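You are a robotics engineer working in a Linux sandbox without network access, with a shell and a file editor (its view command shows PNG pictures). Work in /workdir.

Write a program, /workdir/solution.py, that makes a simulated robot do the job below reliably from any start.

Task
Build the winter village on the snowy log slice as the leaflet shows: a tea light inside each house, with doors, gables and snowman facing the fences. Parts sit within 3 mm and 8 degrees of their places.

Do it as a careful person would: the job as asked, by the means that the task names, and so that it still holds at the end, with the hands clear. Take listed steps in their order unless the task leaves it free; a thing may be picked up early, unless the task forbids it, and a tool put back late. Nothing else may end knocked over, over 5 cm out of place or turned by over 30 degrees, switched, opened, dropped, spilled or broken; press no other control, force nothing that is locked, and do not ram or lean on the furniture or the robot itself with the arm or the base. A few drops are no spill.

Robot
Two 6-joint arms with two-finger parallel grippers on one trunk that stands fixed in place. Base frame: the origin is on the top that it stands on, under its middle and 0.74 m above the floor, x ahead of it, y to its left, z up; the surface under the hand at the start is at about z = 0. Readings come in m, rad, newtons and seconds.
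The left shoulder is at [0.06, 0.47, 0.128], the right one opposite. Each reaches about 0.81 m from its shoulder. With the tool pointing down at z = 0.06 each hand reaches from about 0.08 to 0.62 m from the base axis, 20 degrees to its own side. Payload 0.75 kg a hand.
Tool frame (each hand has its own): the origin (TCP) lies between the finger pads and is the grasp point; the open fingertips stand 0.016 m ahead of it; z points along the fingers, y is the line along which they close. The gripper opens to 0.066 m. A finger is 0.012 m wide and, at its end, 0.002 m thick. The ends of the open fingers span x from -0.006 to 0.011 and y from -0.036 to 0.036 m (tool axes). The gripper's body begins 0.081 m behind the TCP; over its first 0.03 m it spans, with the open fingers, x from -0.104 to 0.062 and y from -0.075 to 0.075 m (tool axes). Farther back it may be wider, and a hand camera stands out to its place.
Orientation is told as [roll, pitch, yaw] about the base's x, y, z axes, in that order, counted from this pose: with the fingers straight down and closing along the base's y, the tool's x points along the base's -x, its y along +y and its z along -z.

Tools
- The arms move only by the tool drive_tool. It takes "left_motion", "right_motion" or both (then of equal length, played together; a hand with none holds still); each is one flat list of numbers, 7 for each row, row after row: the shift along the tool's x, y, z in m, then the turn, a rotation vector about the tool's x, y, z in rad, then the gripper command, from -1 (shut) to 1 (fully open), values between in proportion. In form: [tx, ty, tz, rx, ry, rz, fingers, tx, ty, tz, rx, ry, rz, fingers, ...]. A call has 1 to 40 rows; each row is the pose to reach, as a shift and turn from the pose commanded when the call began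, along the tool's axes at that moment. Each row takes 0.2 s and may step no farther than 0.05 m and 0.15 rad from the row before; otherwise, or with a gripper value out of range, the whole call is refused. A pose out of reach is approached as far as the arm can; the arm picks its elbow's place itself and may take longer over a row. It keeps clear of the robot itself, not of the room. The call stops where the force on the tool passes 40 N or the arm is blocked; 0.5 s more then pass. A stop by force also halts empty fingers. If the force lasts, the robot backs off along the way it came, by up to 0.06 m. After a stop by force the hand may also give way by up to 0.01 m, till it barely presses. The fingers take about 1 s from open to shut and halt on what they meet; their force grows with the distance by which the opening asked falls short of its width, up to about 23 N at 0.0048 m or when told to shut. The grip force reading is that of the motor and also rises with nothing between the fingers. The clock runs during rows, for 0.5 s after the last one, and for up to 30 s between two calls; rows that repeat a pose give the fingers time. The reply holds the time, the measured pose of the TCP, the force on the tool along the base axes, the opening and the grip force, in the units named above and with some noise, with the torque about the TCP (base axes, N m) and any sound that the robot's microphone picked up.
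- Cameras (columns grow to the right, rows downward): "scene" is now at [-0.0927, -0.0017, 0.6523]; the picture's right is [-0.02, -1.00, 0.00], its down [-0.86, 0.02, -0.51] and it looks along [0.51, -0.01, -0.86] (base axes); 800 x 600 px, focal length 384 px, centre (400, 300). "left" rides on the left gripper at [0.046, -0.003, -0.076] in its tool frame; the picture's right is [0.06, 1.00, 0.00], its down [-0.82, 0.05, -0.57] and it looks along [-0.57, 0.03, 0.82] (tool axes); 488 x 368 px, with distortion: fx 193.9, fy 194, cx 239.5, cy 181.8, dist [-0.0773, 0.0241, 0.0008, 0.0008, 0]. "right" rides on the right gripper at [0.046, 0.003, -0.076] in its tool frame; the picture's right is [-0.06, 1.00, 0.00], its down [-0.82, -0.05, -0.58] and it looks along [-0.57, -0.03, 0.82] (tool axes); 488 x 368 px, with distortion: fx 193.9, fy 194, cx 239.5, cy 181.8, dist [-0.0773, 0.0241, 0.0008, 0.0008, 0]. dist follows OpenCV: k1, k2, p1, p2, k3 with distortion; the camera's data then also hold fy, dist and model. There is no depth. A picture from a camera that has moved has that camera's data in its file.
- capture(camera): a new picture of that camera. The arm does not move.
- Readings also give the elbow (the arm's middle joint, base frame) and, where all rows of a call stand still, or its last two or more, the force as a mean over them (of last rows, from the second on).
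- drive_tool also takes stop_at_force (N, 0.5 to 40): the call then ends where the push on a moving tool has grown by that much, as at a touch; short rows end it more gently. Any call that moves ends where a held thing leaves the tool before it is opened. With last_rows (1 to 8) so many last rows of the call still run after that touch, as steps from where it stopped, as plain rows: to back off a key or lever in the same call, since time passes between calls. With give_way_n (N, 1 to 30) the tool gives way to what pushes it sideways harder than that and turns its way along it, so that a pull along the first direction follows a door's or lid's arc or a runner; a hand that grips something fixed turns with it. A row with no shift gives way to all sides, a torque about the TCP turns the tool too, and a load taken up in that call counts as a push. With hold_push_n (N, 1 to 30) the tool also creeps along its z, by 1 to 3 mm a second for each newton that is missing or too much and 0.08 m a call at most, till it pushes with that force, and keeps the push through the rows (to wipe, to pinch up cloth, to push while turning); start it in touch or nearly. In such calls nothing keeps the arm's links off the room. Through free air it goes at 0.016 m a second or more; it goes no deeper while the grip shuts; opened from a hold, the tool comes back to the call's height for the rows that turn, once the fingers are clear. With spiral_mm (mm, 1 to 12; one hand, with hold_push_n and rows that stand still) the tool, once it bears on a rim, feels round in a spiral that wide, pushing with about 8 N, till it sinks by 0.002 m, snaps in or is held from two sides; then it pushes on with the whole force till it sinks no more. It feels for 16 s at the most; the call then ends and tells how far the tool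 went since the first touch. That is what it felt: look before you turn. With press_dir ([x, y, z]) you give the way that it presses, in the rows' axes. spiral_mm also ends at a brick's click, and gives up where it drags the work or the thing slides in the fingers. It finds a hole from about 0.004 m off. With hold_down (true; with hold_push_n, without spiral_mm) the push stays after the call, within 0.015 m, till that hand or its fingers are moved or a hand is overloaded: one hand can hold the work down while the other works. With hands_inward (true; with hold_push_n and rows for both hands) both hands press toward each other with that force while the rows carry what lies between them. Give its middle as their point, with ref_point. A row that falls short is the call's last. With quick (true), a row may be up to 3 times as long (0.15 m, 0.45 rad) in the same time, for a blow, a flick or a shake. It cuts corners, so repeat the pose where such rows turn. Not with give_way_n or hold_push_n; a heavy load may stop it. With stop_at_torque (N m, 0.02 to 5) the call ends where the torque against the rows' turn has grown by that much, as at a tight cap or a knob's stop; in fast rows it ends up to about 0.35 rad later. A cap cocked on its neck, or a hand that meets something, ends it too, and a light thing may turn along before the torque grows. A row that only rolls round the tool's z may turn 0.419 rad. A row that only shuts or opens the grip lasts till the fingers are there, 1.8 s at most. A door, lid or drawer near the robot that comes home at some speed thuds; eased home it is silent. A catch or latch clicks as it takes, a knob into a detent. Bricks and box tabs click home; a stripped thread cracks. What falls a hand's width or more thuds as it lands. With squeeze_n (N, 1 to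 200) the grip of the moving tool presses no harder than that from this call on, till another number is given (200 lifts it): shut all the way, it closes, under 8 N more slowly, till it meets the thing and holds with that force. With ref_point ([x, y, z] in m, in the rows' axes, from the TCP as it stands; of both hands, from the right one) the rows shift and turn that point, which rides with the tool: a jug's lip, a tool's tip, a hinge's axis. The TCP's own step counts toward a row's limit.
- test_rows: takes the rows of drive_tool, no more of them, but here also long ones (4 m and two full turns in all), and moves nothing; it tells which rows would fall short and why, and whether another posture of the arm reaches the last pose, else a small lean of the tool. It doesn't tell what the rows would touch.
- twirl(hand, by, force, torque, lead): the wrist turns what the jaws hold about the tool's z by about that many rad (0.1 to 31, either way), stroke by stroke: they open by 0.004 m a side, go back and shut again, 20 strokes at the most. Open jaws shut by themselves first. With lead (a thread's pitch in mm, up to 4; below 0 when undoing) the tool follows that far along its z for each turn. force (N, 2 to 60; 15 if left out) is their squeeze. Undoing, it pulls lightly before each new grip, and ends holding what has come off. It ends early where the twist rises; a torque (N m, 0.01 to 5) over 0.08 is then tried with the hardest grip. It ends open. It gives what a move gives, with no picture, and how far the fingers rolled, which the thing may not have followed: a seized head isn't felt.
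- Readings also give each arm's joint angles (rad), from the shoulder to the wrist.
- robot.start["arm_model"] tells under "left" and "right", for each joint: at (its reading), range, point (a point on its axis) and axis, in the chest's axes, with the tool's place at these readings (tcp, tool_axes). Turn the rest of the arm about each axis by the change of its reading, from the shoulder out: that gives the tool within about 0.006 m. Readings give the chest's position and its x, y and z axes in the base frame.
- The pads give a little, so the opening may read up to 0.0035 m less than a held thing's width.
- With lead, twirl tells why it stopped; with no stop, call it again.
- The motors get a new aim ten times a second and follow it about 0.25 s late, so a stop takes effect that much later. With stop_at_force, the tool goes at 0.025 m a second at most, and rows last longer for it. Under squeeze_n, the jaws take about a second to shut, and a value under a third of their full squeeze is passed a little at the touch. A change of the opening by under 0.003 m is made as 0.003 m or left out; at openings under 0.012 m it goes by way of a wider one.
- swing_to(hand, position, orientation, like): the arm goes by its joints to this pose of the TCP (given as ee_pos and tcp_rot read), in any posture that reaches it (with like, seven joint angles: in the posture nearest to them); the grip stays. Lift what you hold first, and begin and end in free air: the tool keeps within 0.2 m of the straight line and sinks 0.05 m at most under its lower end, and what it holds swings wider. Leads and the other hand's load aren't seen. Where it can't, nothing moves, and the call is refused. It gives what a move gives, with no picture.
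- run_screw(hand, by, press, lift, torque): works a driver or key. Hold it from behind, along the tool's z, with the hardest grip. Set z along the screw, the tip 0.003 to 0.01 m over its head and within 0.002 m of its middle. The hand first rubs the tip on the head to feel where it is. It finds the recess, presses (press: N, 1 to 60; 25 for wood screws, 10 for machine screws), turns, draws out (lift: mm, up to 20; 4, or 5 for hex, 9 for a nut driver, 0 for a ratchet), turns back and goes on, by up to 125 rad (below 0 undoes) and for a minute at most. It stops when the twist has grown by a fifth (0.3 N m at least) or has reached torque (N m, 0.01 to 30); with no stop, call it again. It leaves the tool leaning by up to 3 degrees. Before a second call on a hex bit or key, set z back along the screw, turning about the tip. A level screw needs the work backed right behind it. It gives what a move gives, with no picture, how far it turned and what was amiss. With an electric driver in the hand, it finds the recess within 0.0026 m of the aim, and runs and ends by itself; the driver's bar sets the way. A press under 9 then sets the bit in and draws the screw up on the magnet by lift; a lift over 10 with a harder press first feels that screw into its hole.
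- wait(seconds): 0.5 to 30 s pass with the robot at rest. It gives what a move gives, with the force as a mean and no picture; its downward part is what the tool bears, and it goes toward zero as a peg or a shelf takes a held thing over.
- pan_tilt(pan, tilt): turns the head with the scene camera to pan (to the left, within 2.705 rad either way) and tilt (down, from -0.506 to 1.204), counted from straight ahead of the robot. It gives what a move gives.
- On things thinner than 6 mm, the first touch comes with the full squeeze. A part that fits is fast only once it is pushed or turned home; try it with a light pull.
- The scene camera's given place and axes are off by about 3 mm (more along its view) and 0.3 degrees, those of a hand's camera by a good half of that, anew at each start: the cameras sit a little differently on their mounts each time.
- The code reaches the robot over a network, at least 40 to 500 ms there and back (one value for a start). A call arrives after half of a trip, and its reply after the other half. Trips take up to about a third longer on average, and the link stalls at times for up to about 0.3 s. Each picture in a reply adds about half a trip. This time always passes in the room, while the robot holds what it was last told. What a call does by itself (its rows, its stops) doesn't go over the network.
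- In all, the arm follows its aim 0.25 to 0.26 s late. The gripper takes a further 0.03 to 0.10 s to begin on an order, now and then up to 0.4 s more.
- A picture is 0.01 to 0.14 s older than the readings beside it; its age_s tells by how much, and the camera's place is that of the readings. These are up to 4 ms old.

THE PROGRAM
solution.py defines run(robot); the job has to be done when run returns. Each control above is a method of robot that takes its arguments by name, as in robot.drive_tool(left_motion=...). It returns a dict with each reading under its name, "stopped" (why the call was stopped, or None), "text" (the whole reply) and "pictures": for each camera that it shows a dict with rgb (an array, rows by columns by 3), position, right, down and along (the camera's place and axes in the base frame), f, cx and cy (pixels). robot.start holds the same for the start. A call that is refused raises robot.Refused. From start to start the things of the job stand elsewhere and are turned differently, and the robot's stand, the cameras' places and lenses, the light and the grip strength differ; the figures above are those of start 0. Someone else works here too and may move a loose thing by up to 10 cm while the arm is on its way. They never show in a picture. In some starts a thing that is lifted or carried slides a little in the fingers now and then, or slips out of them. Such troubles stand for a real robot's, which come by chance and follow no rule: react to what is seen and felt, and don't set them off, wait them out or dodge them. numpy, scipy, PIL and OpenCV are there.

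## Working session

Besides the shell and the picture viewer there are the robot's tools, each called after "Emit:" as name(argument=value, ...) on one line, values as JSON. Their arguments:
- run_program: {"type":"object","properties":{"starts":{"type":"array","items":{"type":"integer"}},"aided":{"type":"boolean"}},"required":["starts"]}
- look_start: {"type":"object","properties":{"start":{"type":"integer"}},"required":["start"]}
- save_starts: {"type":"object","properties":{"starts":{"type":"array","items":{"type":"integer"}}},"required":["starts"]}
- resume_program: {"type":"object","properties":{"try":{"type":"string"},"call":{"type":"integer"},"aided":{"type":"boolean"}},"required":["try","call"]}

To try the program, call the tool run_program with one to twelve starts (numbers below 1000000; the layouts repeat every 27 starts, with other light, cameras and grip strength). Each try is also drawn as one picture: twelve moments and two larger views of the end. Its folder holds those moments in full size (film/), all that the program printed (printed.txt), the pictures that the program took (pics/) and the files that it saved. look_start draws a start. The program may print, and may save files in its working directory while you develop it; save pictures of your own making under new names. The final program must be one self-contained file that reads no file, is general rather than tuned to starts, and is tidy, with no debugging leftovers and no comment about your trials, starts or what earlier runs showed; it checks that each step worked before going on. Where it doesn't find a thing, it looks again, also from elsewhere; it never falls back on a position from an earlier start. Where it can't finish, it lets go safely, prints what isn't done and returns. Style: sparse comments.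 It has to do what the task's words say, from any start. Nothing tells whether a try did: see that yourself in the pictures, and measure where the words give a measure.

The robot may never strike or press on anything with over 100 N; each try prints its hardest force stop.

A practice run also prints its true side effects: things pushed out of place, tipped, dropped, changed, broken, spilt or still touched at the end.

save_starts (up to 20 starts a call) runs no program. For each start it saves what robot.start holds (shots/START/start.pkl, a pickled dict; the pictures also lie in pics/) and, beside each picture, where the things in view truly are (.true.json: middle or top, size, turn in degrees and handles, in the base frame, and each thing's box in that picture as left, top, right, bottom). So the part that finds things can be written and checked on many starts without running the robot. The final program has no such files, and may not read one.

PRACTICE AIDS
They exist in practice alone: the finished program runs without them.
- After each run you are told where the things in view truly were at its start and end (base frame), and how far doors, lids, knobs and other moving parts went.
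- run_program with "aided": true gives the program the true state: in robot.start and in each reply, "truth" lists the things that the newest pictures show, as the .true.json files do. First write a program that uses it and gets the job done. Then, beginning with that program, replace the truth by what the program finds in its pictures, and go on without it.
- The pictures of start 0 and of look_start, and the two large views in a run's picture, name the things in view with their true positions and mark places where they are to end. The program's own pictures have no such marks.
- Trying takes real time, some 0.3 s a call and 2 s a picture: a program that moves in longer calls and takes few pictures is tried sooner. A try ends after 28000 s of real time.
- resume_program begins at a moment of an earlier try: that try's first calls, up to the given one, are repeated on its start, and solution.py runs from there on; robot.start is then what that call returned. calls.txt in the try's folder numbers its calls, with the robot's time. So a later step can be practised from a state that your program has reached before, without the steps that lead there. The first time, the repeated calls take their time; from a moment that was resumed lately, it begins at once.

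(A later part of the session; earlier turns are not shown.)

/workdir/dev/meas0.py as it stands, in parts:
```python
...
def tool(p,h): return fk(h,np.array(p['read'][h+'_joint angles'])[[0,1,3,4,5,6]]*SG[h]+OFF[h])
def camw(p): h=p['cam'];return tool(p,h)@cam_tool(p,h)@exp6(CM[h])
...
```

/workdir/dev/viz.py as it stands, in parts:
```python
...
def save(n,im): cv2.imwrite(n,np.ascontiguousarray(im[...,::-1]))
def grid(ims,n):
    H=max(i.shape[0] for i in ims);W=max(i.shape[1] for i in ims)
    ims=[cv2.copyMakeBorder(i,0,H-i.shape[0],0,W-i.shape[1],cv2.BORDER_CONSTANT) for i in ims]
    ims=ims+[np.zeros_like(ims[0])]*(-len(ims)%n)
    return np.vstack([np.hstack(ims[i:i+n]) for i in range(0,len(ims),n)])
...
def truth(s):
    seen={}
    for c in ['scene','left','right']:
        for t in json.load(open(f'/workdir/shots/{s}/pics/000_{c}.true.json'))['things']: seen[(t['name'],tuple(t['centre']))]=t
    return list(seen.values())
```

View /tmp/a.png

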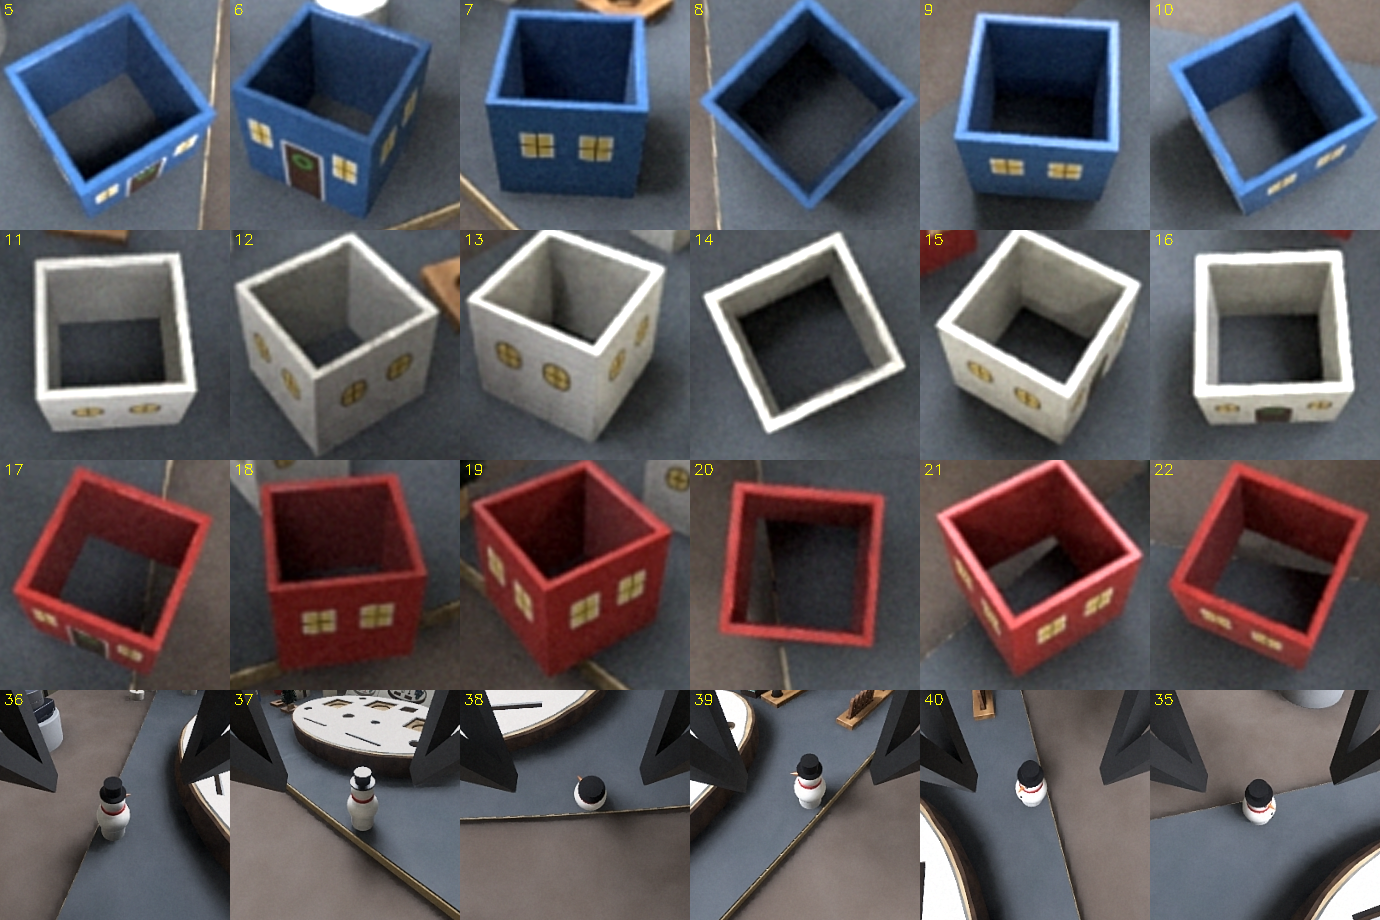

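```bash
mkdir -p /workdir/src && cd /workdir/src && cat > a_geom.py <<'E'
"""Builds the winter village on the log slice. Lengths are in mm, angles in rad."""
import itertools
from functools import cached_property

import cv2
import numpy as np
from scipy.optimize import least_squares
from scipy.spatial.transform import Rotation

DEG = np.pi / 180
X, Y, Z = np.eye(3)


# ---------------------------------------------------------------- rigid motions

def pose(R=np.eye(3), p=(0, 0, 0)):
    R, p = np.asarray(R, float), np.asarray(p, float)
    T = np.zeros(np.broadcast_shapes(R.shape[:-2], p.shape[:-1]) + (4, 4))
    T[..., :3, :3], T[..., :3, 3], T[..., 3, 3] = R, p, 1
    return T


def rot(v):
    v = np.asarray(v, float)
    return Rotation.from_rotvec(v.reshape(-1, 3)).as_matrix().reshape(v.shape + (3,))


def turn(axis, angle):
    return pose(rot(np.multiply.outer(angle, axis)))


def shift(p):
    return pose(p=p)


def inv(T):
    R = np.swapaxes(T[..., :3, :3], -1, -2)
    return pose(R, -(R @ T[..., :3, 3:])[..., 0])


def apply(T, P):
    return P @ np.swapaxes(T[..., :3, :3], -1, -2) + T[..., None, :3, 3]


def point(T, p):
    return T[..., :3, :3] @ p + T[..., :3, 3]


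def from_twist(v):
    return pose(rot(v[..., 3:]), v[..., :3])


def twist(T):
    return np.r_[T[:3, 3], Rotation.from_matrix(T[:3, :3]).as_rotvec()]


def norm(v):
    return np.linalg.norm(v, axis=-1)


def unit(v):
    return v / np.maximum(norm(v), 1e-9)[..., None]


def spread(*s):
    """Standard deviations of a twist: three in mm, three in degrees."""
    return np.r_[s[:3], np.multiply(s[3:], DEG)]


def tilt_of(T):
    return np.arccos(np.clip(T[..., 2, 2], -1, 1))


def yaw_of(T):
    return np.arctan2(T[..., 1, 0] - T[..., 0, 1], T[..., 0, 0] + T[..., 1, 1])


def circle(n):
    a = np.arange(n) * 2 * np.pi / n
    return np.c_[np.cos(a), np.sin(a)]


E
cat > b_models.py <<'E'
# ---------------------------------------------------------------- shapes

(BOARD, TABLE, WHITE, RED, BLUE, YELLOW, BLACK, BROWN, WOOD, HOLE, FIR, TEAL, GREEN, ORANGE, DOOR,
 OTHER) = range(16)


def cast(quads, rays):
    """Depth and index of the nearest face on each ray from the origin."""
    normal = np.cross(quads[:, 2] - quads[:, 0], quads[:, 3] - quads[:, 1])
    offset = (normal * quads[:, 0]).sum(1)
    front = np.flatnonzero(offset < 0)
    if not len(front) or not len(rays):
        return np.full(len(rays), np.inf), np.zeros(len(rays), int)
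    q, rays = quads[front], rays.astype(np.float32)
    sides = np.cross(q, np.roll(q, -1, 1)).astype(np.float32)
    near = rays @ (normal[front] / offset[front, None]).astype(np.float32).T
    for k in range(4):
        near *= rays @ sides[:, k].T <= 0
    best = near.argmax(1)
    near = near[np.arange(len(rays)), best]
    return np.where(near > 0, 1 / np.maximum(near, 1e-9), np.inf), front[best]


class Mesh:
    """Quads with their material and, for painted marks, the material beneath."""

    def __init__(self, *groups):
        faces = [f for g in groups for f in g]
        self.quads = np.array([f[0] for f in faces], float)
        self.material = np.array([f[1] for f in faces])
        self.beneath = np.array([f[2] for f in faces])
        self.corners = np.unique(self.quads.reshape(-1, 3).round(2), axis=0)
        self.centre = (self.corners.min(0) + self.corners.max(0)) / 2
        self.radius = norm(self.corners - self.centre).max()
        self.normal = unit(np.cross(self.quads[:, 2] - self.quads[:, 0], self.quads[:, 3] - self.quads[:, 1]))
        self.solid = self.quads[self.beneath < 0]

    @cached_property
    def edges(self):
        """Directed edges: their ends, their face, the face across them and whether they show face-on."""
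        owner = {}
        for f, quad in enumerate(self.quads.round(2).tolist()):
            for a, b in zip(quad, quad[1:] + quad[:1]):
                if a != b:
                    owner[tuple(a), tuple(b)] = f
        face = np.array(list(owner.values()))
        twin = np.array([owner.get((b, a), -1) for a, b in owner])
        crease = (self.normal[face] * self.normal[twin]).sum(1) < .7
        sharp = (twin < 0) | (face < twin) & (crease | (self.material[face] != self.material[twin]))
        return np.array(list(owner)), face, twin, sharp

    @cached_property
    def skin(self):
        """Points all over the surface, some 3 mm apart."""
        points = []
        for a, b, c, d in self.solid:
            u = np.linspace(0, 1, 2 + int(max(norm(b - a), norm(c - d)) / 2.5))[:, None, None]
            v = np.linspace(0, 1, 2 + int(max(norm(d - a), norm(c - b)) / 2.5))[:, None]
            points.append(((1 - v) * (a + u * (b - a)) + v * (d + u * (c - d))).reshape(-1, 3))
        return thinned(np.concatenate([self.corners] + points), 2)


def thinned(points, cell):
    return points[np.unique(np.floor(points / cell), axis=0, return_index=True)[1]]


def moved(faces, T):
    return [(apply(T, np.array(q, float)), m, b) for q, m, b in faces]


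def around(faces, quarters):
    return [f for k in quarters for f in moved(faces, turn(Z, k * np.pi / 2))]


def skinned(rings, materials):
    """Faces between successive anticlockwise rings."""
    return [([a[i - 1], a[i], b[i], b[i - 1]], m, -1)
            for a, b, m in zip(rings, rings[1:], materials) for i in range(len(a))]


def flat(ring, material, beneath=-1):
    return [([ring[0], ring[i], ring[i + 1], ring[min(i + 2, len(ring) - 1)]], material, beneath)
            for i in range(1, len(ring) - 1, 2)]


def level(outline, z):
    return np.c_[outline, np.full(len(outline), z)]


SQUARE = np.array([[1., 1], [-1, 1], [-1, -1], [1, -1]])
ROUND = circle(20) * 1.008
OVAL = circle(12) * 1.02


def loft(outline, material, *profile):
    """A body whose outline is scaled along (size, height[, material from there on]) steps."""
    materials = list(itertools.accumulate(profile, lambda m, p: p[2] if len(p) > 2 else m, initial=material))[1:]
    rings = [level(outline * p[0], p[1]) for p in profile]
    faces = skinned(rings, materials)
    if (rings[0] != rings[-1]).any():
        faces += flat(rings[0][::-1], material) + flat(rings[-1], materials[-1])
    return faces


def block(material, x, y, z):
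    return loft(SQUARE * np.r_[np.diff(x), np.diff(y)] / 2 + [np.mean(x), np.mean(y)], material, (1, z[0]), (1, z[1]))


def upright(outline, x):
    """An anticlockwise (y, z) outline on the plane at x."""
    return np.c_[np.full(len(outline), x), outline]


def plate(outline, half, material, face=None):
    rings = [upright(outline, -half), upright(outline, half)]
    face = material if face is None else face
    return skinned(rings, [material]) + flat(rings[0][::-1], face) + flat(rings[1], face)


def mark(outline, size, at, x, material, beneath):
    return flat(upright(outline * size + at, x + .05), material, beneath)


def ball(radius, height, angles):
    return [(radius * np.cos(a * DEG), height + radius * np.sin(a * DEG)) for a in angles]


def house_mesh(colour):
    def windows(y):
        return [f for s in (-y, y) for f in mark(OVAL if colour == WHITE else SQUARE, (5.2, 5.8), (s, 27.7), 24, YELLOW, colour)]
    return Mesh(loft(SQUARE, colour, (21, 0), (24, 0), (24, 46), (21, 46), (21, 0)), around(windows(9.6), (0, 1, 3)),
                around(windows(15.4) + mark(SQUARE, (6.5, 13), (0, 16), 24, DOOR, colour), [2]))


def roof_mesh(colour):
    slab = plate(np.array([[27.8, 6], [29.3, 7.8], [0, 39.5], [0, 36.3]]), 25.5, WHITE)
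    return Mesh(loft(SQUARE, WOOD, (20.4, 0), (20.4, 6)), plate(np.array([[-27.5, 6], [27.5, 6], [0, 36]]), 25, WHITE, colour),
                around(slab + mark(OVAL, (5, 5), (0, 17), 25, YELLOW, colour), (0, 2)))


def fir_mesh(colour, radius, height):
    return Mesh(loft(ROUND, WOOD, (8, 0), (8, 17.5)),
                loft(OVAL, colour, (.7 * radius, 21), (radius, 25), (.6 * radius, .5 * height + 12), (1.5, height)))


def snowman_mesh():
    nose = moved(loft(circle(6), ORANGE, (1.8, 7.5), (.4, 16.5)), shift([0, 0, 42]) @ turn(Y, -np.pi / 2))
    return Mesh(nose, loft(ROUND, WHITE, (10, 0), *ball(12.7, 22.5, (-38, -12, 12, 36, 56)), (7.1, 34, RED), (8.8, 34.5),
                           (8.8, 36), (7, 36.6, WHITE), *ball(8.7, 42, (-12, 10)), (7.7, 46, BLACK), (9.3, 46.1),
                           (9.3, 47.5), (6.2, 47.6), (6.2, 57)))


def fence_mesh():
    picket = np.array([[-3, 11], [3, 11], [3, 30.5], [0, 34], [-3, 30.5]])
    return Mesh(block(BROWN, (-2, 2), (-28, 28), (0, 11)), *[plate(picket + [y, 0], 2, BROWN) for y in range(-25, 26, 10)],
                *[block(BROWN, (-1.9, 1.9), (-22, 22), z) for z in ((14.5, 18), (25, 28))])


MESHES = {
    'tea light': Mesh(loft(ROUND, WHITE, (17.5, 0), (17.5, 20)),
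                      loft(OVAL, YELLOW, (2, 22), (3.7, 26), (3.4, 30), (1, 36))),
    'red house': house_mesh(RED), 'white house': house_mesh(WHITE), 'blue house': house_mesh(BLUE),
    'red roof': roof_mesh(RED), 'white roof': roof_mesh(WHITE), 'blue roof': roof_mesh(BLUE),
    'tower': Mesh(loft(SQUARE, WHITE, (13, 0), (13, 84.5)), loft(SQUARE, WOOD, (5, 84.5), (5, 91)),
                  around(mark(OVAL, (7, 7), (0, 74), 13, BLUE, WHITE)
                         + mark(OVAL, (4.2, 7.5), (0, 50), 13, YELLOW, WHITE), range(4))),
    'spire': Mesh(loft(SQUARE, BROWN, (14.5, 0), (14.5, 12, GREEN), (7, 21), (.8, 52)),
                  loft(OVAL, YELLOW, *ball(2.4, 54.5, (-70, -25, 25, 70)))),
    'green fir': fir_mesh(FIR, 18, 85), 'teal fir': fir_mesh(TEAL, 14.5, 62),
    'lamp': Mesh(loft(OVAL, BLACK, (6.9, 0), (6.9, 13), (2, 22), (2, 51), (5.5, 53, YELLOW), (7.5, 68, BLACK), (8.5, 68.1),
                      (.5, 75))),
    'snowman': snowman_mesh(), 'fence': fence_mesh(),
}

# The slice's frame is at the middle of its top; x points away from the fences.
SLICE_SIZE, SLICE_HEIGHT, BOARD_HEIGHT = np.array([110, 155]), 30, 12
RECESSES = {
    'red': ((20, 88), SQUARE * 24.8), 'white': ((60, 12), SQUARE * 24.8), 'blue': ((18, -94), SQUARE * 24.8),
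    'tower': ((68, -42), SQUARE * 13.6), 'back': ((76, 68), ROUND * 8.5), 'left': ((-36, 112), ROUND * 8.5),
    'right': ((-42, -108), ROUND * 8.5), 'lamp': ((-16, -30), ROUND * 7.5), 'snowman': ((-20, 22), ROUND * 10.5),
    'left slot': ((-72, 48), SQUARE * (2.55, 28.6)), 'right slot': ((-72, -48), SQUARE * (2.55, 28.6)),
}
SLICE = Mesh(loft(circle(48) * SLICE_SIZE, BROWN, (1, -SLICE_HEIGHT), (1, -.1, WOOD), (.95, 0, WHITE)),
             *[flat(level(outline + at, .05), HOLE, WHITE) for at, outline in RECESSES.values()])


E
cat > c_vision.py <<'E'
# ---------------------------------------------------------------- pictures

class View:
    """A picture without its lens distortion, and the camera's pose."""

    def __init__(self, picture, T, blockers=()):
        self.T, self.f, self.mid = T, picture['f'], np.array([picture['cx'], picture['cy']])
        self.rgb = np.ascontiguousarray(picture['rgb'])
        self.size = np.array(self.rgb.shape[1::-1])
        if picture.get('dist') is not None:
            given, plain = (np.array([[self.f, 0, self.mid[0]], [0, fy, self.mid[1]], [0, 0, 1]])
                            for fy in (picture['fy'], self.f))
            maps = cv2.initUndistortRectifyMap(given, np.array(picture['dist']), None, plain, tuple(self.size), cv2.CV_32FC1)
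            self.rgb = cv2.remap(self.rgb, *maps, cv2.INTER_CUBIC)
        self.grey = self.rgb.astype(np.float32)
        self.free = np.zeros(self.rgb.shape[:2], np.uint8)
        self.free[3:-3, 3:-3] = 1
        self.colours = None
        for quads in blockers:
            self.block(quads)

    def pixels(self, P):
        """Where points in the camera's frame lie in the picture."""
        return P[..., :2] * (self.f / np.maximum(P[..., 2:], 3)) + self.mid

    def rays(self, uv):
        return np.c_[(uv - self.mid) / self.f, np.ones(len(uv))]

    def index(self, uv):
        ij = np.clip(uv + .5, 0, self.size - 1).astype(np.int32)
        return ij[..., 1] * self.size[0] + ij[..., 0]

    def shows(self, P):
        P = apply(inv(self.T), P)
        return (self.free.ravel()[self.index(self.pixels(P))] > 0) & (P[..., 2] > 10)

    def cover(self, quads, grow=0):
        mask = np.zeros_like(self.free)
        quads = apply(inv(self.T), quads)
        for q in np.clip(self.pixels(quads[quads[..., 2].max(1) > 3]), -2e4, 2e4):
            cv2.fillConvexPoly(mask, (q * 8).astype(np.int32), 1, shift=3)
        return cv2.dilate(mask, np.ones((2 * grow + 1,) * 2, np.uint8)) > 0

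    def block(self, quads):
        self.free[self.cover(quads, 1)] = 0


def faces_before(view, bodies, rays):
    """The solid faces, in the camera's frame, of those bodies that may lie on the rays."""
    axis = unit(unit(rays).mean(0))
    cone = np.arccos(np.clip(unit(rays) @ axis, -1, 1)).max()
    faces = [np.zeros((0, 4, 3))]
    for mesh, T in bodies:
        T = inv(view.T) @ T
        centre = point(T, mesh.centre)
        if np.arccos(unit(centre) @ axis * .999999) < cone + np.arcsin(min(1, mesh.radius / norm(centre))) * 1.05:
            faces.append(apply(T, mesh.solid))
    return np.concatenate(faces)


def outline_of(mesh, T, step):
    """Points (camera frame) on the edges that face the camera, their direction, span and the materials beside them."""
    ends, face, twin, sharp = mesh.edges
    eye = inv(T)[:3, 3]
    facing = (mesh.normal * unit(eye - mesh.quads[:, 0])).sum(1)
    rim = (facing[twin] <= 0) | (twin < 0)
    drawn = (facing[face] > np.where(twin < 0, .15, 0)) & (rim | sharp & (facing[face] > .08) & (facing[twin] > .08))
    face, twin, rim = face[drawn], twin[drawn], rim[drawn]
    a, b = np.moveaxis(apply(T, ends[drawn]), 1, 0)
    length = norm(unit(a) - unit(b)) / step
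    count = np.ceil(length).astype(int)
    i = np.repeat(np.arange(len(a)), count)
    u = (np.arange(len(i)) - np.repeat(np.cumsum(count) - count, count) + .5) / count[i]
    outer = np.where(rim, mesh.beneath[face], mesh.material[twin])
    return a[i] + u[:, None] * (b - a)[i], (b - a)[i], length[i] / count[i], mesh.material[face][i], outer[i]


class Contour:
    """The visible edges of bodies in a view, and the picture's edges that lie near each of their points."""

    def __init__(self, view, bodies, others, reach):
        camera = inv(view.T)
        found = [outline_of(mesh, camera @ T, (3 if mesh.radius < 100 else 5) / view.f) for mesh, T in bodies]
        P, along, span, inner, outer = (np.concatenate(a) for a in zip(*found))
        keep = np.flatnonzero((view.free.ravel()[view.index(view.pixels(P))] > 0) & (P[:, 2] > 10))
        if len(keep):
            rays = P[keep] / P[keep, 2:]
            keep = keep[cast(faces_before(view, bodies + others, rays), rays)[0] > P[keep, 2] - 1.5]
        self.view, self.P, self.span = view, P[keep], span[keep]
        self.inner, self.outer = inner[keep], outer[keep]
        self.uv = view.pixels(self.P)
        tangent = unit(view.pixels(self.P + .01 * unit(along[keep])) - self.uv)
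        self.normal = tangent @ [[0, 1], [-1, 0]]
        self.world = apply(view.T, self.P)
        if len(keep):
            self.scan(tangent, int(np.ceil(reach)))

    def scan(self, tangent, reach):
        view = self.view
        s = np.arange(-reach - 2, reach + 2.1, .5)
        lines = self.uv[:, None] + s[:, None] * self.normal[:, None]
        left, mid, right = (cv2.remap(view.grey, (lines + k * tangent[:, None]).astype(np.float32), None, cv2.INTER_CUBIC)
                            for k in (-1, 0, 1))
        profile = (left + mid + right) / 3
        across = norm(profile[:, 2:] - profile[:, :-2])
        slant = norm(right - left)[:, 1:-1] / 2
        before, peak, after = across[:, 2:-4], across[:, 3:-3], across[:, 4:-2]
        at = view.index(lines)
        free = view.free.ravel()[at]
        is_peak = (peak >= before) & (peak > after) & (free[:, 2:-6] & free[:, 6:-2] > 0)
        self.offset = s[4:-4] + .25 * (before - after) / np.minimum(before - 2 * peak + after, -1e-6) * is_peak
        floor = 3 + .025 * norm(profile[:, 4:-4])
        self.strength = is_peak * peak ** 2 / (peak ** 2 + floor ** 2 + 4 * slant[:, 3:-3] ** 2)
        if view.colours is not None:
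            inner, outer = (view.colours[m[:, None], at] for m in (self.inner, self.outer))
            a, b = np.s_[:, 1:-7], np.s_[:, 7:-1]
            fits = np.where((self.inner == self.outer)[:, None], .6 * np.minimum(inner[a], inner[b]),
                            np.maximum(inner[a] * (1 - .7 * inner[b]), (self.outer >= 0)[:, None] * outer[b] * (1 - .7 * outer[a])))
            self.strength *= .2 + .8 * fits

    def errors(self, M, width):
        """After the motion M: the points, how far the matching edges lie from them, and how well they match."""
        world = apply(M, self.world)
        P = apply(inv(self.view.T), world)
        gap = self.offset - ((self.view.pixels(P) - self.uv) * self.normal).sum(1)[:, None]
        weight = self.strength ** 2 * np.exp(-.5 * (gap / width) ** 2)
        total = weight.sum(1)
        slope = np.c_[self.normal, -(self.normal * P[:, :2]).sum(1) / P[:, 2]] * (self.view.f / P[:, 2:])
        return world, slope @ self.view.T[:3, :3].T, (weight * gap).sum(1) / (total + 1e-9), total / (total + .06)


def refine(bodies, views, sigma, frame=None, others=(), widths=(5, 2.5, 1.3, .8), start=np.eye(4)):
    """Moves rigidly joined bodies onto the pictures' edges; sigma tells how far they may be off, in a frame.
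    Returns the motion and what the pictures tell about it."""
    frame = shift(point(bodies[0][1], bodies[0][0].centre)) if frame is None else frame
    M, seen = start, np.zeros((6, 6))
    for width in widths:
        contours = [Contour(v, [(mesh, M @ T) for mesh, T in bodies], list(others), 2.2 * width) for v in views]
        base = inv(M)
        for _ in range(4):
            seen, pull = np.zeros((6, 6)), np.zeros(6)
            for c in contours:
                if len(c.P):
                    world, slope, gap, weight = c.errors(M @ base, width)
                    slope = slope @ frame[:3, :3]
                    J = np.c_[slope, np.cross(apply(inv(frame), world), slope)]
                    weight = weight * c.span / (.3 + width ** 2)
                    seen += J.T @ (J * weight[:, None])
                    pull += J.T @ (gap * weight)
            step = np.linalg.solve(seen + np.diag(sigma ** -2), pull - twist(inv(frame) @ M @ frame) / sigma ** 2)
            M = frame @ from_twist(step) @ inv(frame) @ M
    return M, seen


E
cat > /workdir/build.py <<'E'
import sys, glob
src=''.join(open(f).read() for f in sorted(glob.glob('/workdir/src/[a-z]_*.py'))).rstrip()+'\n'
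open('/workdir/dev/lib.py','w').write(src)
if len(sys.argv)>1 and sys.argv[1]=='final': open('/workdir/solution.py','w').write(src)
print(src.count('\n'),'lines')
E
cat > /workdir/dev/dv.py <<'E'
import pickle,json,glob,time
import lib
from lib import *
from viz import save,grid,lab,camT,start,truth,lastrun
np.set_printoptions(precision=2,suppress=True,linewidth=170)
def mm(T): T=T.copy();T[:3,3]*=1000;return T
def draw(v,bodies,others=(),c=None,r=None,n=240,gain=1.25,dots=True):
    """zoomed overlay about body 0"""
    m,T=bodies[0];P=apply(inv(v.T),point(T,m.centre)[None] if c is None else np.array([c],float))[0]
    uv=v.pixels(P);r=(r or m.radius*1.15)*v.f/max(P[2],20);k=n/2/r
    s=-1 if v.f<300 else 1
    A=np.array([[s*k,0,n/2-s*k*uv[0]],[0,s*k,n/2-s*k*uv[1]]])
    im=np.clip(cv2.warpAffine(v.rgb*(.6+.4*v.free[...,None]),A,(n,n),flags=cv2.INTER_CUBIC)*gain,0,255).astype(np.uint8)
    if dots:
        C=Contour(v,list(bodies),list(others),2)
        if len(C.P):
            w=C.errors(np.eye(4),.8)[3]
            for u,a in zip(C.uv@A[:,:2].T+A[:,2],w): cv2.circle(im,tuple((u*8).astype(int)),7,(0,255,0) if a>.5 else (255,0,255),-1,cv2.LINE_AA,3)
    return im
def show(T): return f"{T[:3,3].round(1)} yaw {yaw_of(T)/DEG:.1f} tilt {tilt_of(T)/DEG:.1f}"
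NAME={'battery tea light':'tea light','red cottage':'red house','blue cottage':'blue house','white chapel':'white house','red gabled roof':'red roof','blue gabled roof':'blue roof','white gabled roof':'white roof','clock tower':'tower','tower spire':'spire','green village fir':'green fir','teal village fir':'teal fir','picket fence':'fence','snowman':'snowman','street lamp':'lamp'}
def tpose(t):
    n=NAME[t['name']];m=MESHES[n]
    return n,shift(np.array(t['centre'])*1e3)@turn(Z,(t['yaw']+90)*DEG)@shift([0,0,-m.centre[2]])
E
cd /workdir && python build.py && cd dev && cat > t1.py <<'E'
from dv import *
from meas0 import camw
d=pickle.load(open('/workdir/runs/007_start1/data.pkl','rb'))['pics']
V=[View(p,mm(camw(p))) for p in d[:71]]
B=[tpose(t) for t in truth(1) if t['name'] in NAME]
B+=[('lamp',shift([319,-203,12])),('snowman',shift([179,-121,12]))]
for n,T in B: print(n,show(T))
print(set(t['name'] for s in range(31) for t in truth(s)))
E
python t1.py; grep -h -i "snowman\|lamp" /workdir/runs/008_start1/*.txt | head; sed -n 1,40p /workdir/solution.py
```

```text
420 lines
tea light [132. 323.   0.] yaw 65.0 tilt 0.0
red house [396. 389.  12.] yaw 167.0 tilt 0.0
red roof [ 390.  -364.    12.2] yaw -111.0 tilt 0.0
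tea light [115. 244.   0.] yaw 81.0 tilt 0.0
white house [392. 299.  12.] yaw 104.0 tilt 0.0
white roof [ 419.  -263.    12.2] yaw -10.0 tilt 0.0
tea light [237. 293.  12.] yaw 117.0 tilt 0.0
blue house [272. 362.  12.] yaw -139.0 tilt 0.0
blue roof [ 304.  -392.    12.2] yaw -96.0 tilt 0.0
tower [423.  197.   12.5] yaw 0.0 tilt 0.0
spire [ 362.  -192.    12.6] yaw -75.0 tilt 0.0
green fir [475.  385.   12.5] yaw -48.0 tilt 0.0
green fir [308.  207.   12.5] yaw 0.0 tilt 0.0
teal fir [ 280. -285.   12.] yaw 107.0 tilt 0.0
fence [ 209. -253.   12.] yaw 0.0 tilt 0.0
lamp [ 319. -203.   12.] yaw 0.0 tilt 0.0
snowman [ 179. -121.   12.] yaw 0.0 tilt 0.0
{'blue cottage', 'white gabled roof', 'red cottage', 'blue gabled roof', 'green village fir', 'teal village fir', 'red gabled roof', 'battery tea light', 'clock tower', 'white chapel', 'tower spire', 'picket fence', 'snowy log slice'}
lamp err [0.  1.2 0.6]
lamp 0.0115 30.8
import sys; sys.path.insert(0,'/workdir/dev')
from kin0 import *
np.set_printoptions(precision=1,suppress=True,linewidth=150)
OFF={'left':np.radians([0.81,0.26,-0.85,-1.36,0.93,4.55]),'right':np.radians([-0.17,-0.85,0.64,1.46,-1.47,-1.17])}
def run(robot):
    sys.stdout=open('log.txt','w',buffering=1)
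    b=Bot(robot)
    def true(h): return fk(h,b.q(h)+OFF[h])
    def go(h,T,n=0):
        q=ik(h,T)-OFF[h]; b.jmove(h,q,extra=1,step=.03)
        for i in range(n):
            b.jmove(h,ik(h,b.cmd[h])+(q-b.q(h))*np.array([1,.5,.5,1,1,1]))
    def P(p,yaw,pitch=0): return T_(Rz(np.radians(yaw))@Ry(np.radians(pitch))@R0,np.array(p)/1000.)
    def up(T,z): return T_(np.eye(3),[0,0,z/1000])@T
    def probe(h):
        T=P([300,200 if h=='left' else -200,200],0); b.jmove(h,ik(h,T)); b.jmove(h,ik(h,up(T,-50)),step=.02); print(h,'probe',(b.q(h)-ik(h,b.cmd[h]))*1000); b.jmove(h,ik(h,T))
    for h in SH: probe(h)
    def show(h,tag,G,tilt=True):
        o='left' if h=='right' else 'right';s=1 if h=='left' else -1
        go(h,up(G,60));go(h,G,2)
        print(tag,'err',(true(h)[:3,3]-G[:3,3])*1000)
        b.cap(h,tag+' pre')
        b.rows(h,[b.cmd[h]],g=-1);print(tag,b.last[h+'_grip_width'],b.last[h+'_grip_force'])
        b.cap(h,tag+' grip')
        b.rows(h,[up(b.cmd[h],z) for z in(10,20,40,60,80,100)]);go(h,up(G,150))
        b.cap(h,tag+' held')
        for yaw,pitch in [(0,0),(s*90,0)]+([(-s*90,-50)] if tilt else []):
            go(h,P([250,s*60,200],yaw,pitch));b.cap(o,tag)
        go(h,up(G,150));go(h,up(G,40));go(h,up(G,1),1)
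        b.rows(h,[b.cmd[h]],g=1);b.rows(h,[up(b.cmd[h],z) for z in(10,20,40,60,80,100)]);go(h,up(G,160))
    def watch(o):
        s=1 if o=='left' else -1
        R=Rz(-s*np.pi/2)@Ry(-.96)@R0
        go(o,T_(R,np.array([.25,s*.08,.19])-R@[.046,0,-.076]))
    watch('left')
    for yaw in (0,-90): go('right',P([250,-60,170],yaw));b.cap('left','hand')
    for yaw in (0,-90): go('right',P([250,-90,100],yaw));b.cap('left','hand')
    go('right',P([250,-90,200],0))
    show('right','snow',P([174,-113,40],39),0)
    show('right','fence',P([209,-253,42],90),0)
```

```bash
cd /workdir/src && cat >> b_models.py <<'E'
FINGER = Mesh(skinned([np.array([[x1, y1, z], [x0, y1, z], [x0, -1, z], [x1, -1, z]]) for z, x0, x1, y1 in (
    (-81, -27, 23, 25), (-56, -34, 33, 25), (-40, -29, 24, 24), (-20, -19, 16, 18), (0, -10, 13, 10), (18, -3, 9.5, 3.5))],
    [OTHER] * 5))


def fingers(width):
    one = FINGER.quads + [0, width / 2, 0]
    return np.concatenate([one, one * [1, -1, 1]])


E
cd .. && python build.py && cd dev && cat > old.py <<'E'
from dv import *
from meas0 import camw, tool
def views(run,idx=None):
    d=pickle.load(open(f'/workdir/runs/{run}_start1/data.pkl','rb'))['pics'];V=[]
    for i,p in enumerate(d):
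        if p['cam']=='scene' or (idx is not None and i not in idx): V.append(None);continue
        h=p['cam'];H=mm(tool(p,h));v=View(p,mm(camw(p)),[apply(H,fingers(p['read'][h+'_grip_width']*1e3))]);v.tag=p['tag'];v.H=H;v.p=p;V.append(v)
    return V
E
cat > t1.py <<'E'
from old import *
V=views('007',range(71))
B=[tpose(t) for t in truth(1) if t['name'] in NAME]
B+=[('lamp',shift([319,-203,12])),('snowman',shift([174,-113,12])@turn(Z,-140*DEG))]
tags={'tea':3,'blue':7,'chapel':4,'red':1,'tower':9,'fir':12,'snow':16,'fence':14,'teal':13,'lamp':15,'spire':10,'roof':2}
ims=[]
for tag,i in tags.items():
    n,T=B[i];vs=[v for v in V if v and v.tag==tag];t=time.time()
    M,_=refine([(MESHES[n],T)],vs,spread(3,3,2,3,3,8))
    print(n,show(T),'->',show(M@T),round(time.time()-t,2));T=M@T;B[i]=(n,T)
    for v in vs[1:4]:
        M,_=refine([(MESHES[n],T)],[v],spread(1,1,1,.3,.3,.5),widths=(1.3,.8));print('     ',(M@T-T)[:3,3])
        ims.append(draw(v,[(MESHES[n],M@T)],n=250))
pickle.dump(B,open('/tmp/B1.pkl','wb'))
save('/tmp/a.png',grid(ims,6))
E
python t1.py
```

```text
430 lines
tea light [115. 244.   0.] yaw 81.0 tilt 0.0 -> [116.1 239.8  -0.7] yaw 82.8 tilt 0.7 0.03
      [ 0.95 -0.79  0.06]
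      [-0.89  0.76  0.32]
      [0.8  0.17 0.76]
blue house [272. 362.  12.] yaw -139.0 tilt 0.0 -> [274.5 360.7  14.5] yaw -139.0 tilt 0.3 0.05
      [0.86 0.45 0.73]
      [-0.22  1.    1.17]
      [ 0.19 -0.08  0.88]
white house [392. 299.  12.] yaw 104.0 tilt 0.0 -> [394.6 298.7  14.9] yaw 103.7 tilt 0.2 0.05
      [1.45 0.81 0.25]
      [0.65 0.05 1.19]
      [-0.69 -0.03  0.73]
red house [396. 389.  12.] yaw 167.0 tilt 0.0 -> [398.  389.4  14.4] yaw 166.7 tilt 0.3 0.05
      [0.77 0.06 0.68]
      [0.52 0.41 1.03]
      [-0.6   0.17  1.21]
tower [423.  197.   12.5] yaw 0.0 tilt 0.0 -> [426.  197.1  11.8] yaw -0.8 tilt 0.5 0.04
      [0.87 0.15 0.58]
      [0.4  0.08 2.23]
      [-0.    0.54  0.35]
green fir [308.  207.   12.5] yaw 0.0 tilt 0.0 -> [310.  205.3  13. ] yaw -0.0 tilt 0.8 0.03
      [ 0.36 -1.96  0.51]
      [ 0.31 -0.19  0.5 ]
      [ 0.58 -1.02 -0.37]
snowman [ 174. -113.   12.] yaw -140.0 tilt 0.0 -> [ 176.6 -116.3   11.5] yaw -140.8 tilt 0.9 0.05
      [-0.85  0.36 -0.44]
      [0.29 0.22 0.25]
      [-1.4   0.61  1.02]
fence [ 209. -253.   12.] yaw 0.0 tilt 0.0 -> [ 210.7 -255.7    5.6] yaw -0.3 tilt 2.9 0.05
      [-0.22 -0.46 -0.63]
      [ 0.01 -0.2  -0.19]
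      [-0.96 -0.61 -0.44]
teal fir [ 280. -285.   12.] yaw 107.0 tilt 0.0 -> [ 280.8 -286.1   10.4] yaw 107.0 tilt 0.4 0.03
      [-0.74  1.28  0.55]
      [ 0.   -0.14 -0.76]
      [-0.1  -0.01  0.05]
lamp [ 319. -203.   12.] yaw 0.0 tilt 0.0 -> [ 320.1 -204.1    9.8] yaw -0.5 tilt 0.6 0.03
      [-1.09  0.62  0.34]
      [ 0.04 -0.23 -1.49]
      [-0.83  0.65  0.45]
spire [ 362.  -192.    12.6] yaw -75.0 tilt 0.0 -> [ 363.3 -192.8   14.2] yaw -75.3 tilt 0.3 0.03
      [-0.7  -0.1   0.66]
      [-1.33 -0.86 -0.75]
      [-0.4   0.86  0.16]
red roof [ 390.  -364.    12.2] yaw -111.0 tilt 0.0 -> [ 390.9 -362.7   13.9] yaw -111.0 tilt 0.8 0.04
      [-0.36  1.63 -0.27]
      [-0.22  0.52 -1.36]
      [-0.35  0.63  0.86]
```

View /tmp/a.png

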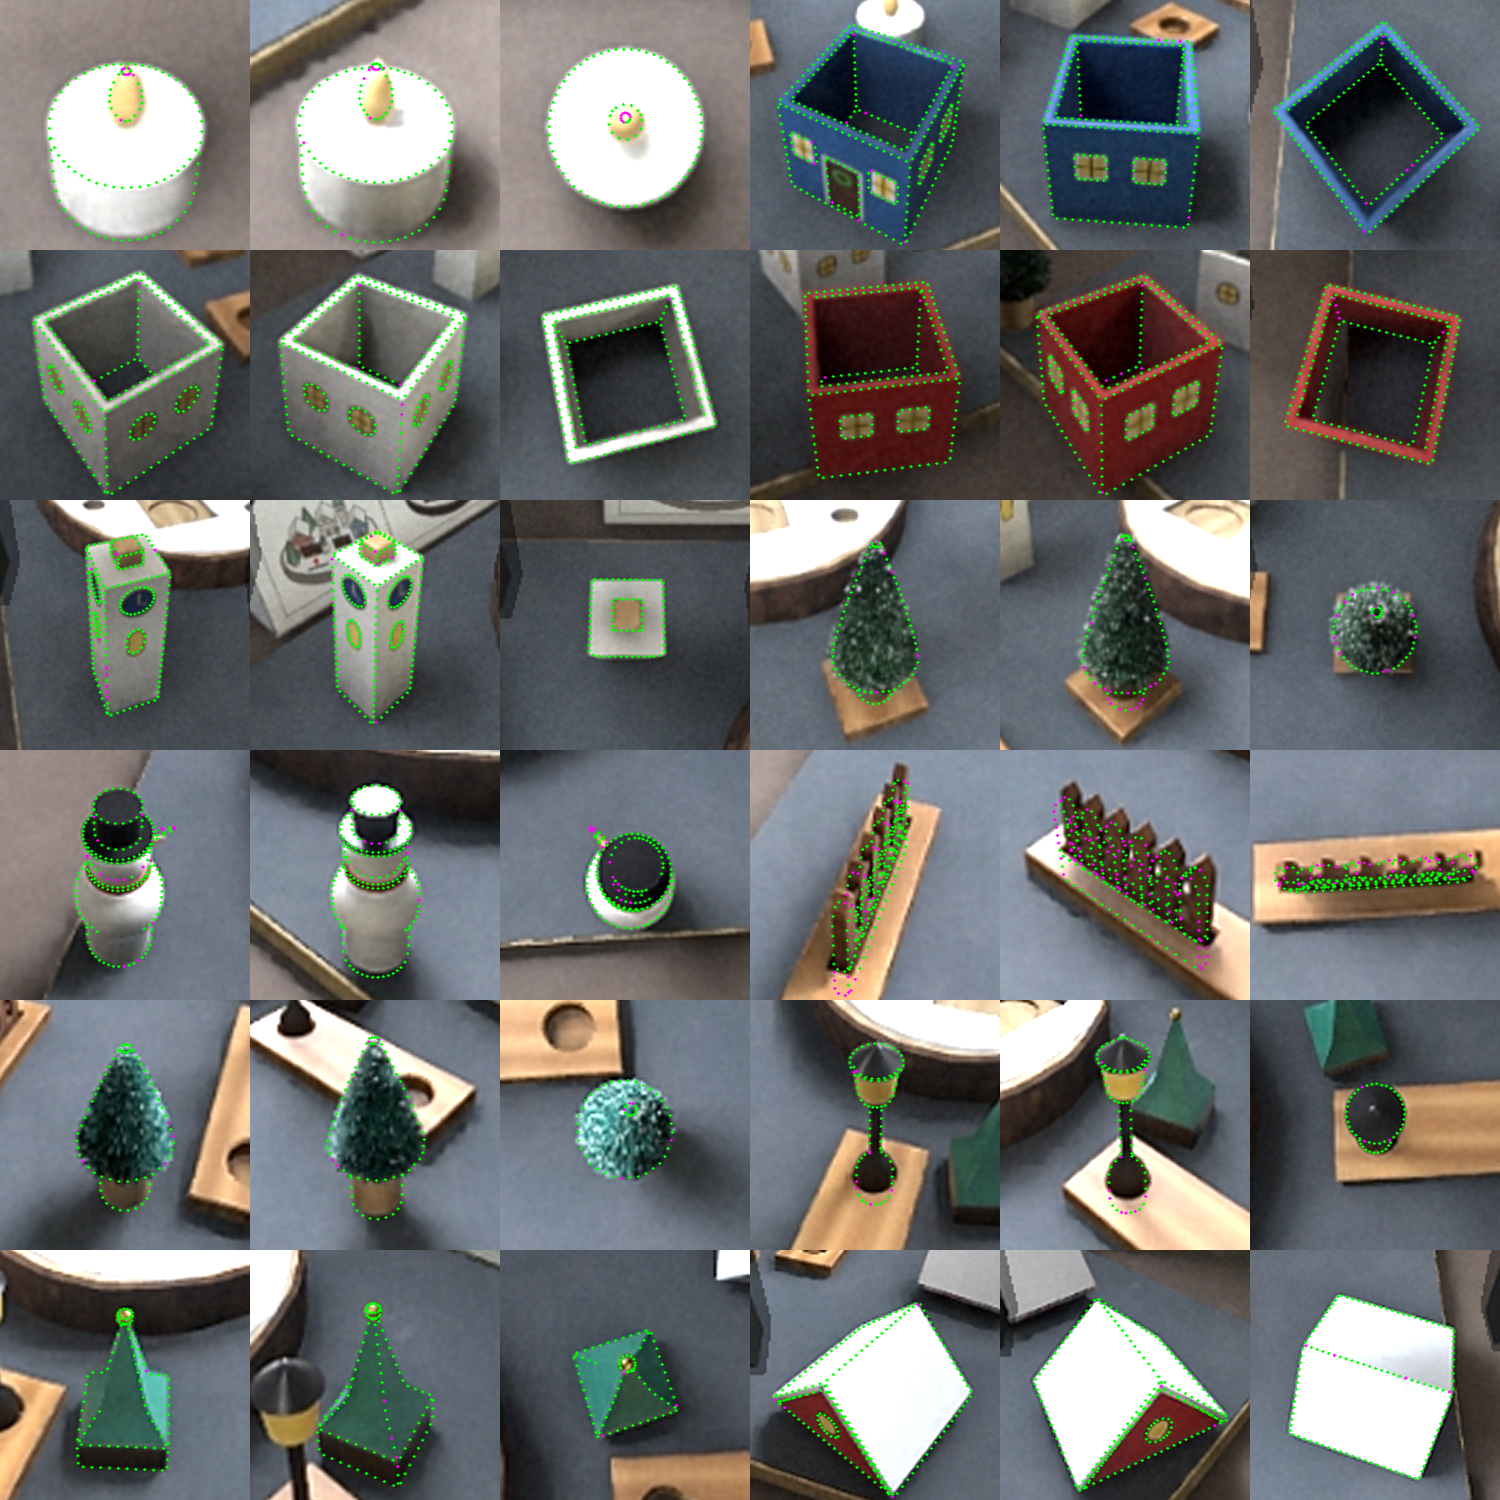

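```bash
cd /workdir/dev && cat > t2.py <<'E'
from old import *
V6=[v for v in views('006') if v and v.tag=='slice']
S=shift([329,1,42]);M,_=refine([(SLICE,S)],V6,spread(3,3,2,1,1,2));S=M@S;print(show(S))
ims=[]
for v in V6[::3][:4]:
    M,_=refine([(SLICE,S)],[v],spread(3,3,2,1,1,2));print(show(M@S));ims.append(draw(v,[(SLICE,M@S)],n=480,r=150,gain=1))
V=views('007',range(71))
def ortho(v,z,x0,x1,y0,y1,k=4):
    xs=np.arange(x1,x0,-1/k);ys=np.arange(y1,y0,-1/k);P=np.stack([*np.meshgrid(xs,ys,indexing='ij'),np.full((len(xs),len(ys)),z)],-1)+[329,1,0]
    uv=v.pixels(apply(inv(v.T),P.reshape(-1,3))).reshape(P.shape[:2]+(2,)).astype(np.float32)
    im=cv2.remap(v.rgb,uv,None,cv2.INTER_CUBIC);o=im.copy()
    for x in range(-500,500,20):
        cv2.line(o,(0,int((x1-x)*k)),(3000,int((x1-x)*k)),(0,255,255));cv2.line(o,(int((y1-x)*k),0),(int((y1-x)*k),3000),(0,255,255))
    im=cv2.addWeighted(im,.7,o,.3,0)
    for x in range(-500,500,20):
        cv2.putText(im,str(x),(0,int((x1-x)*k)),0,.35,(255,255,0));cv2.putText(im,str(x),(int((y1-x)*k),10),0,.35,(255,255,0))
    return im
o=[ortho(V[44],19,-150,-90,-410,-200),ortho(V[45],19,-150,-90,-410,-200)]
o2=[ortho(V[56],19,-40,25,-310,-170),ortho(V[32],19,-50,25,170,310)]
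save('/tmp/a.png',grid([grid(ims[:2],2),grid(o,1),grid(ims[2:],2),grid(o2,1)],2))
E
python t2.py
```

```text
[329.3   1.5  42. ] yaw 0.1 tilt 0.8
[328.7   1.2  41.7] yaw 0.2 tilt 0.7
[328.3   1.   42.4] yaw 0.3 tilt 1.1
[329.1   1.7  41.3] yaw 0.3 tilt 0.7
[329.3   1.6  42.4] yaw -0.1 tilt 1.2
```

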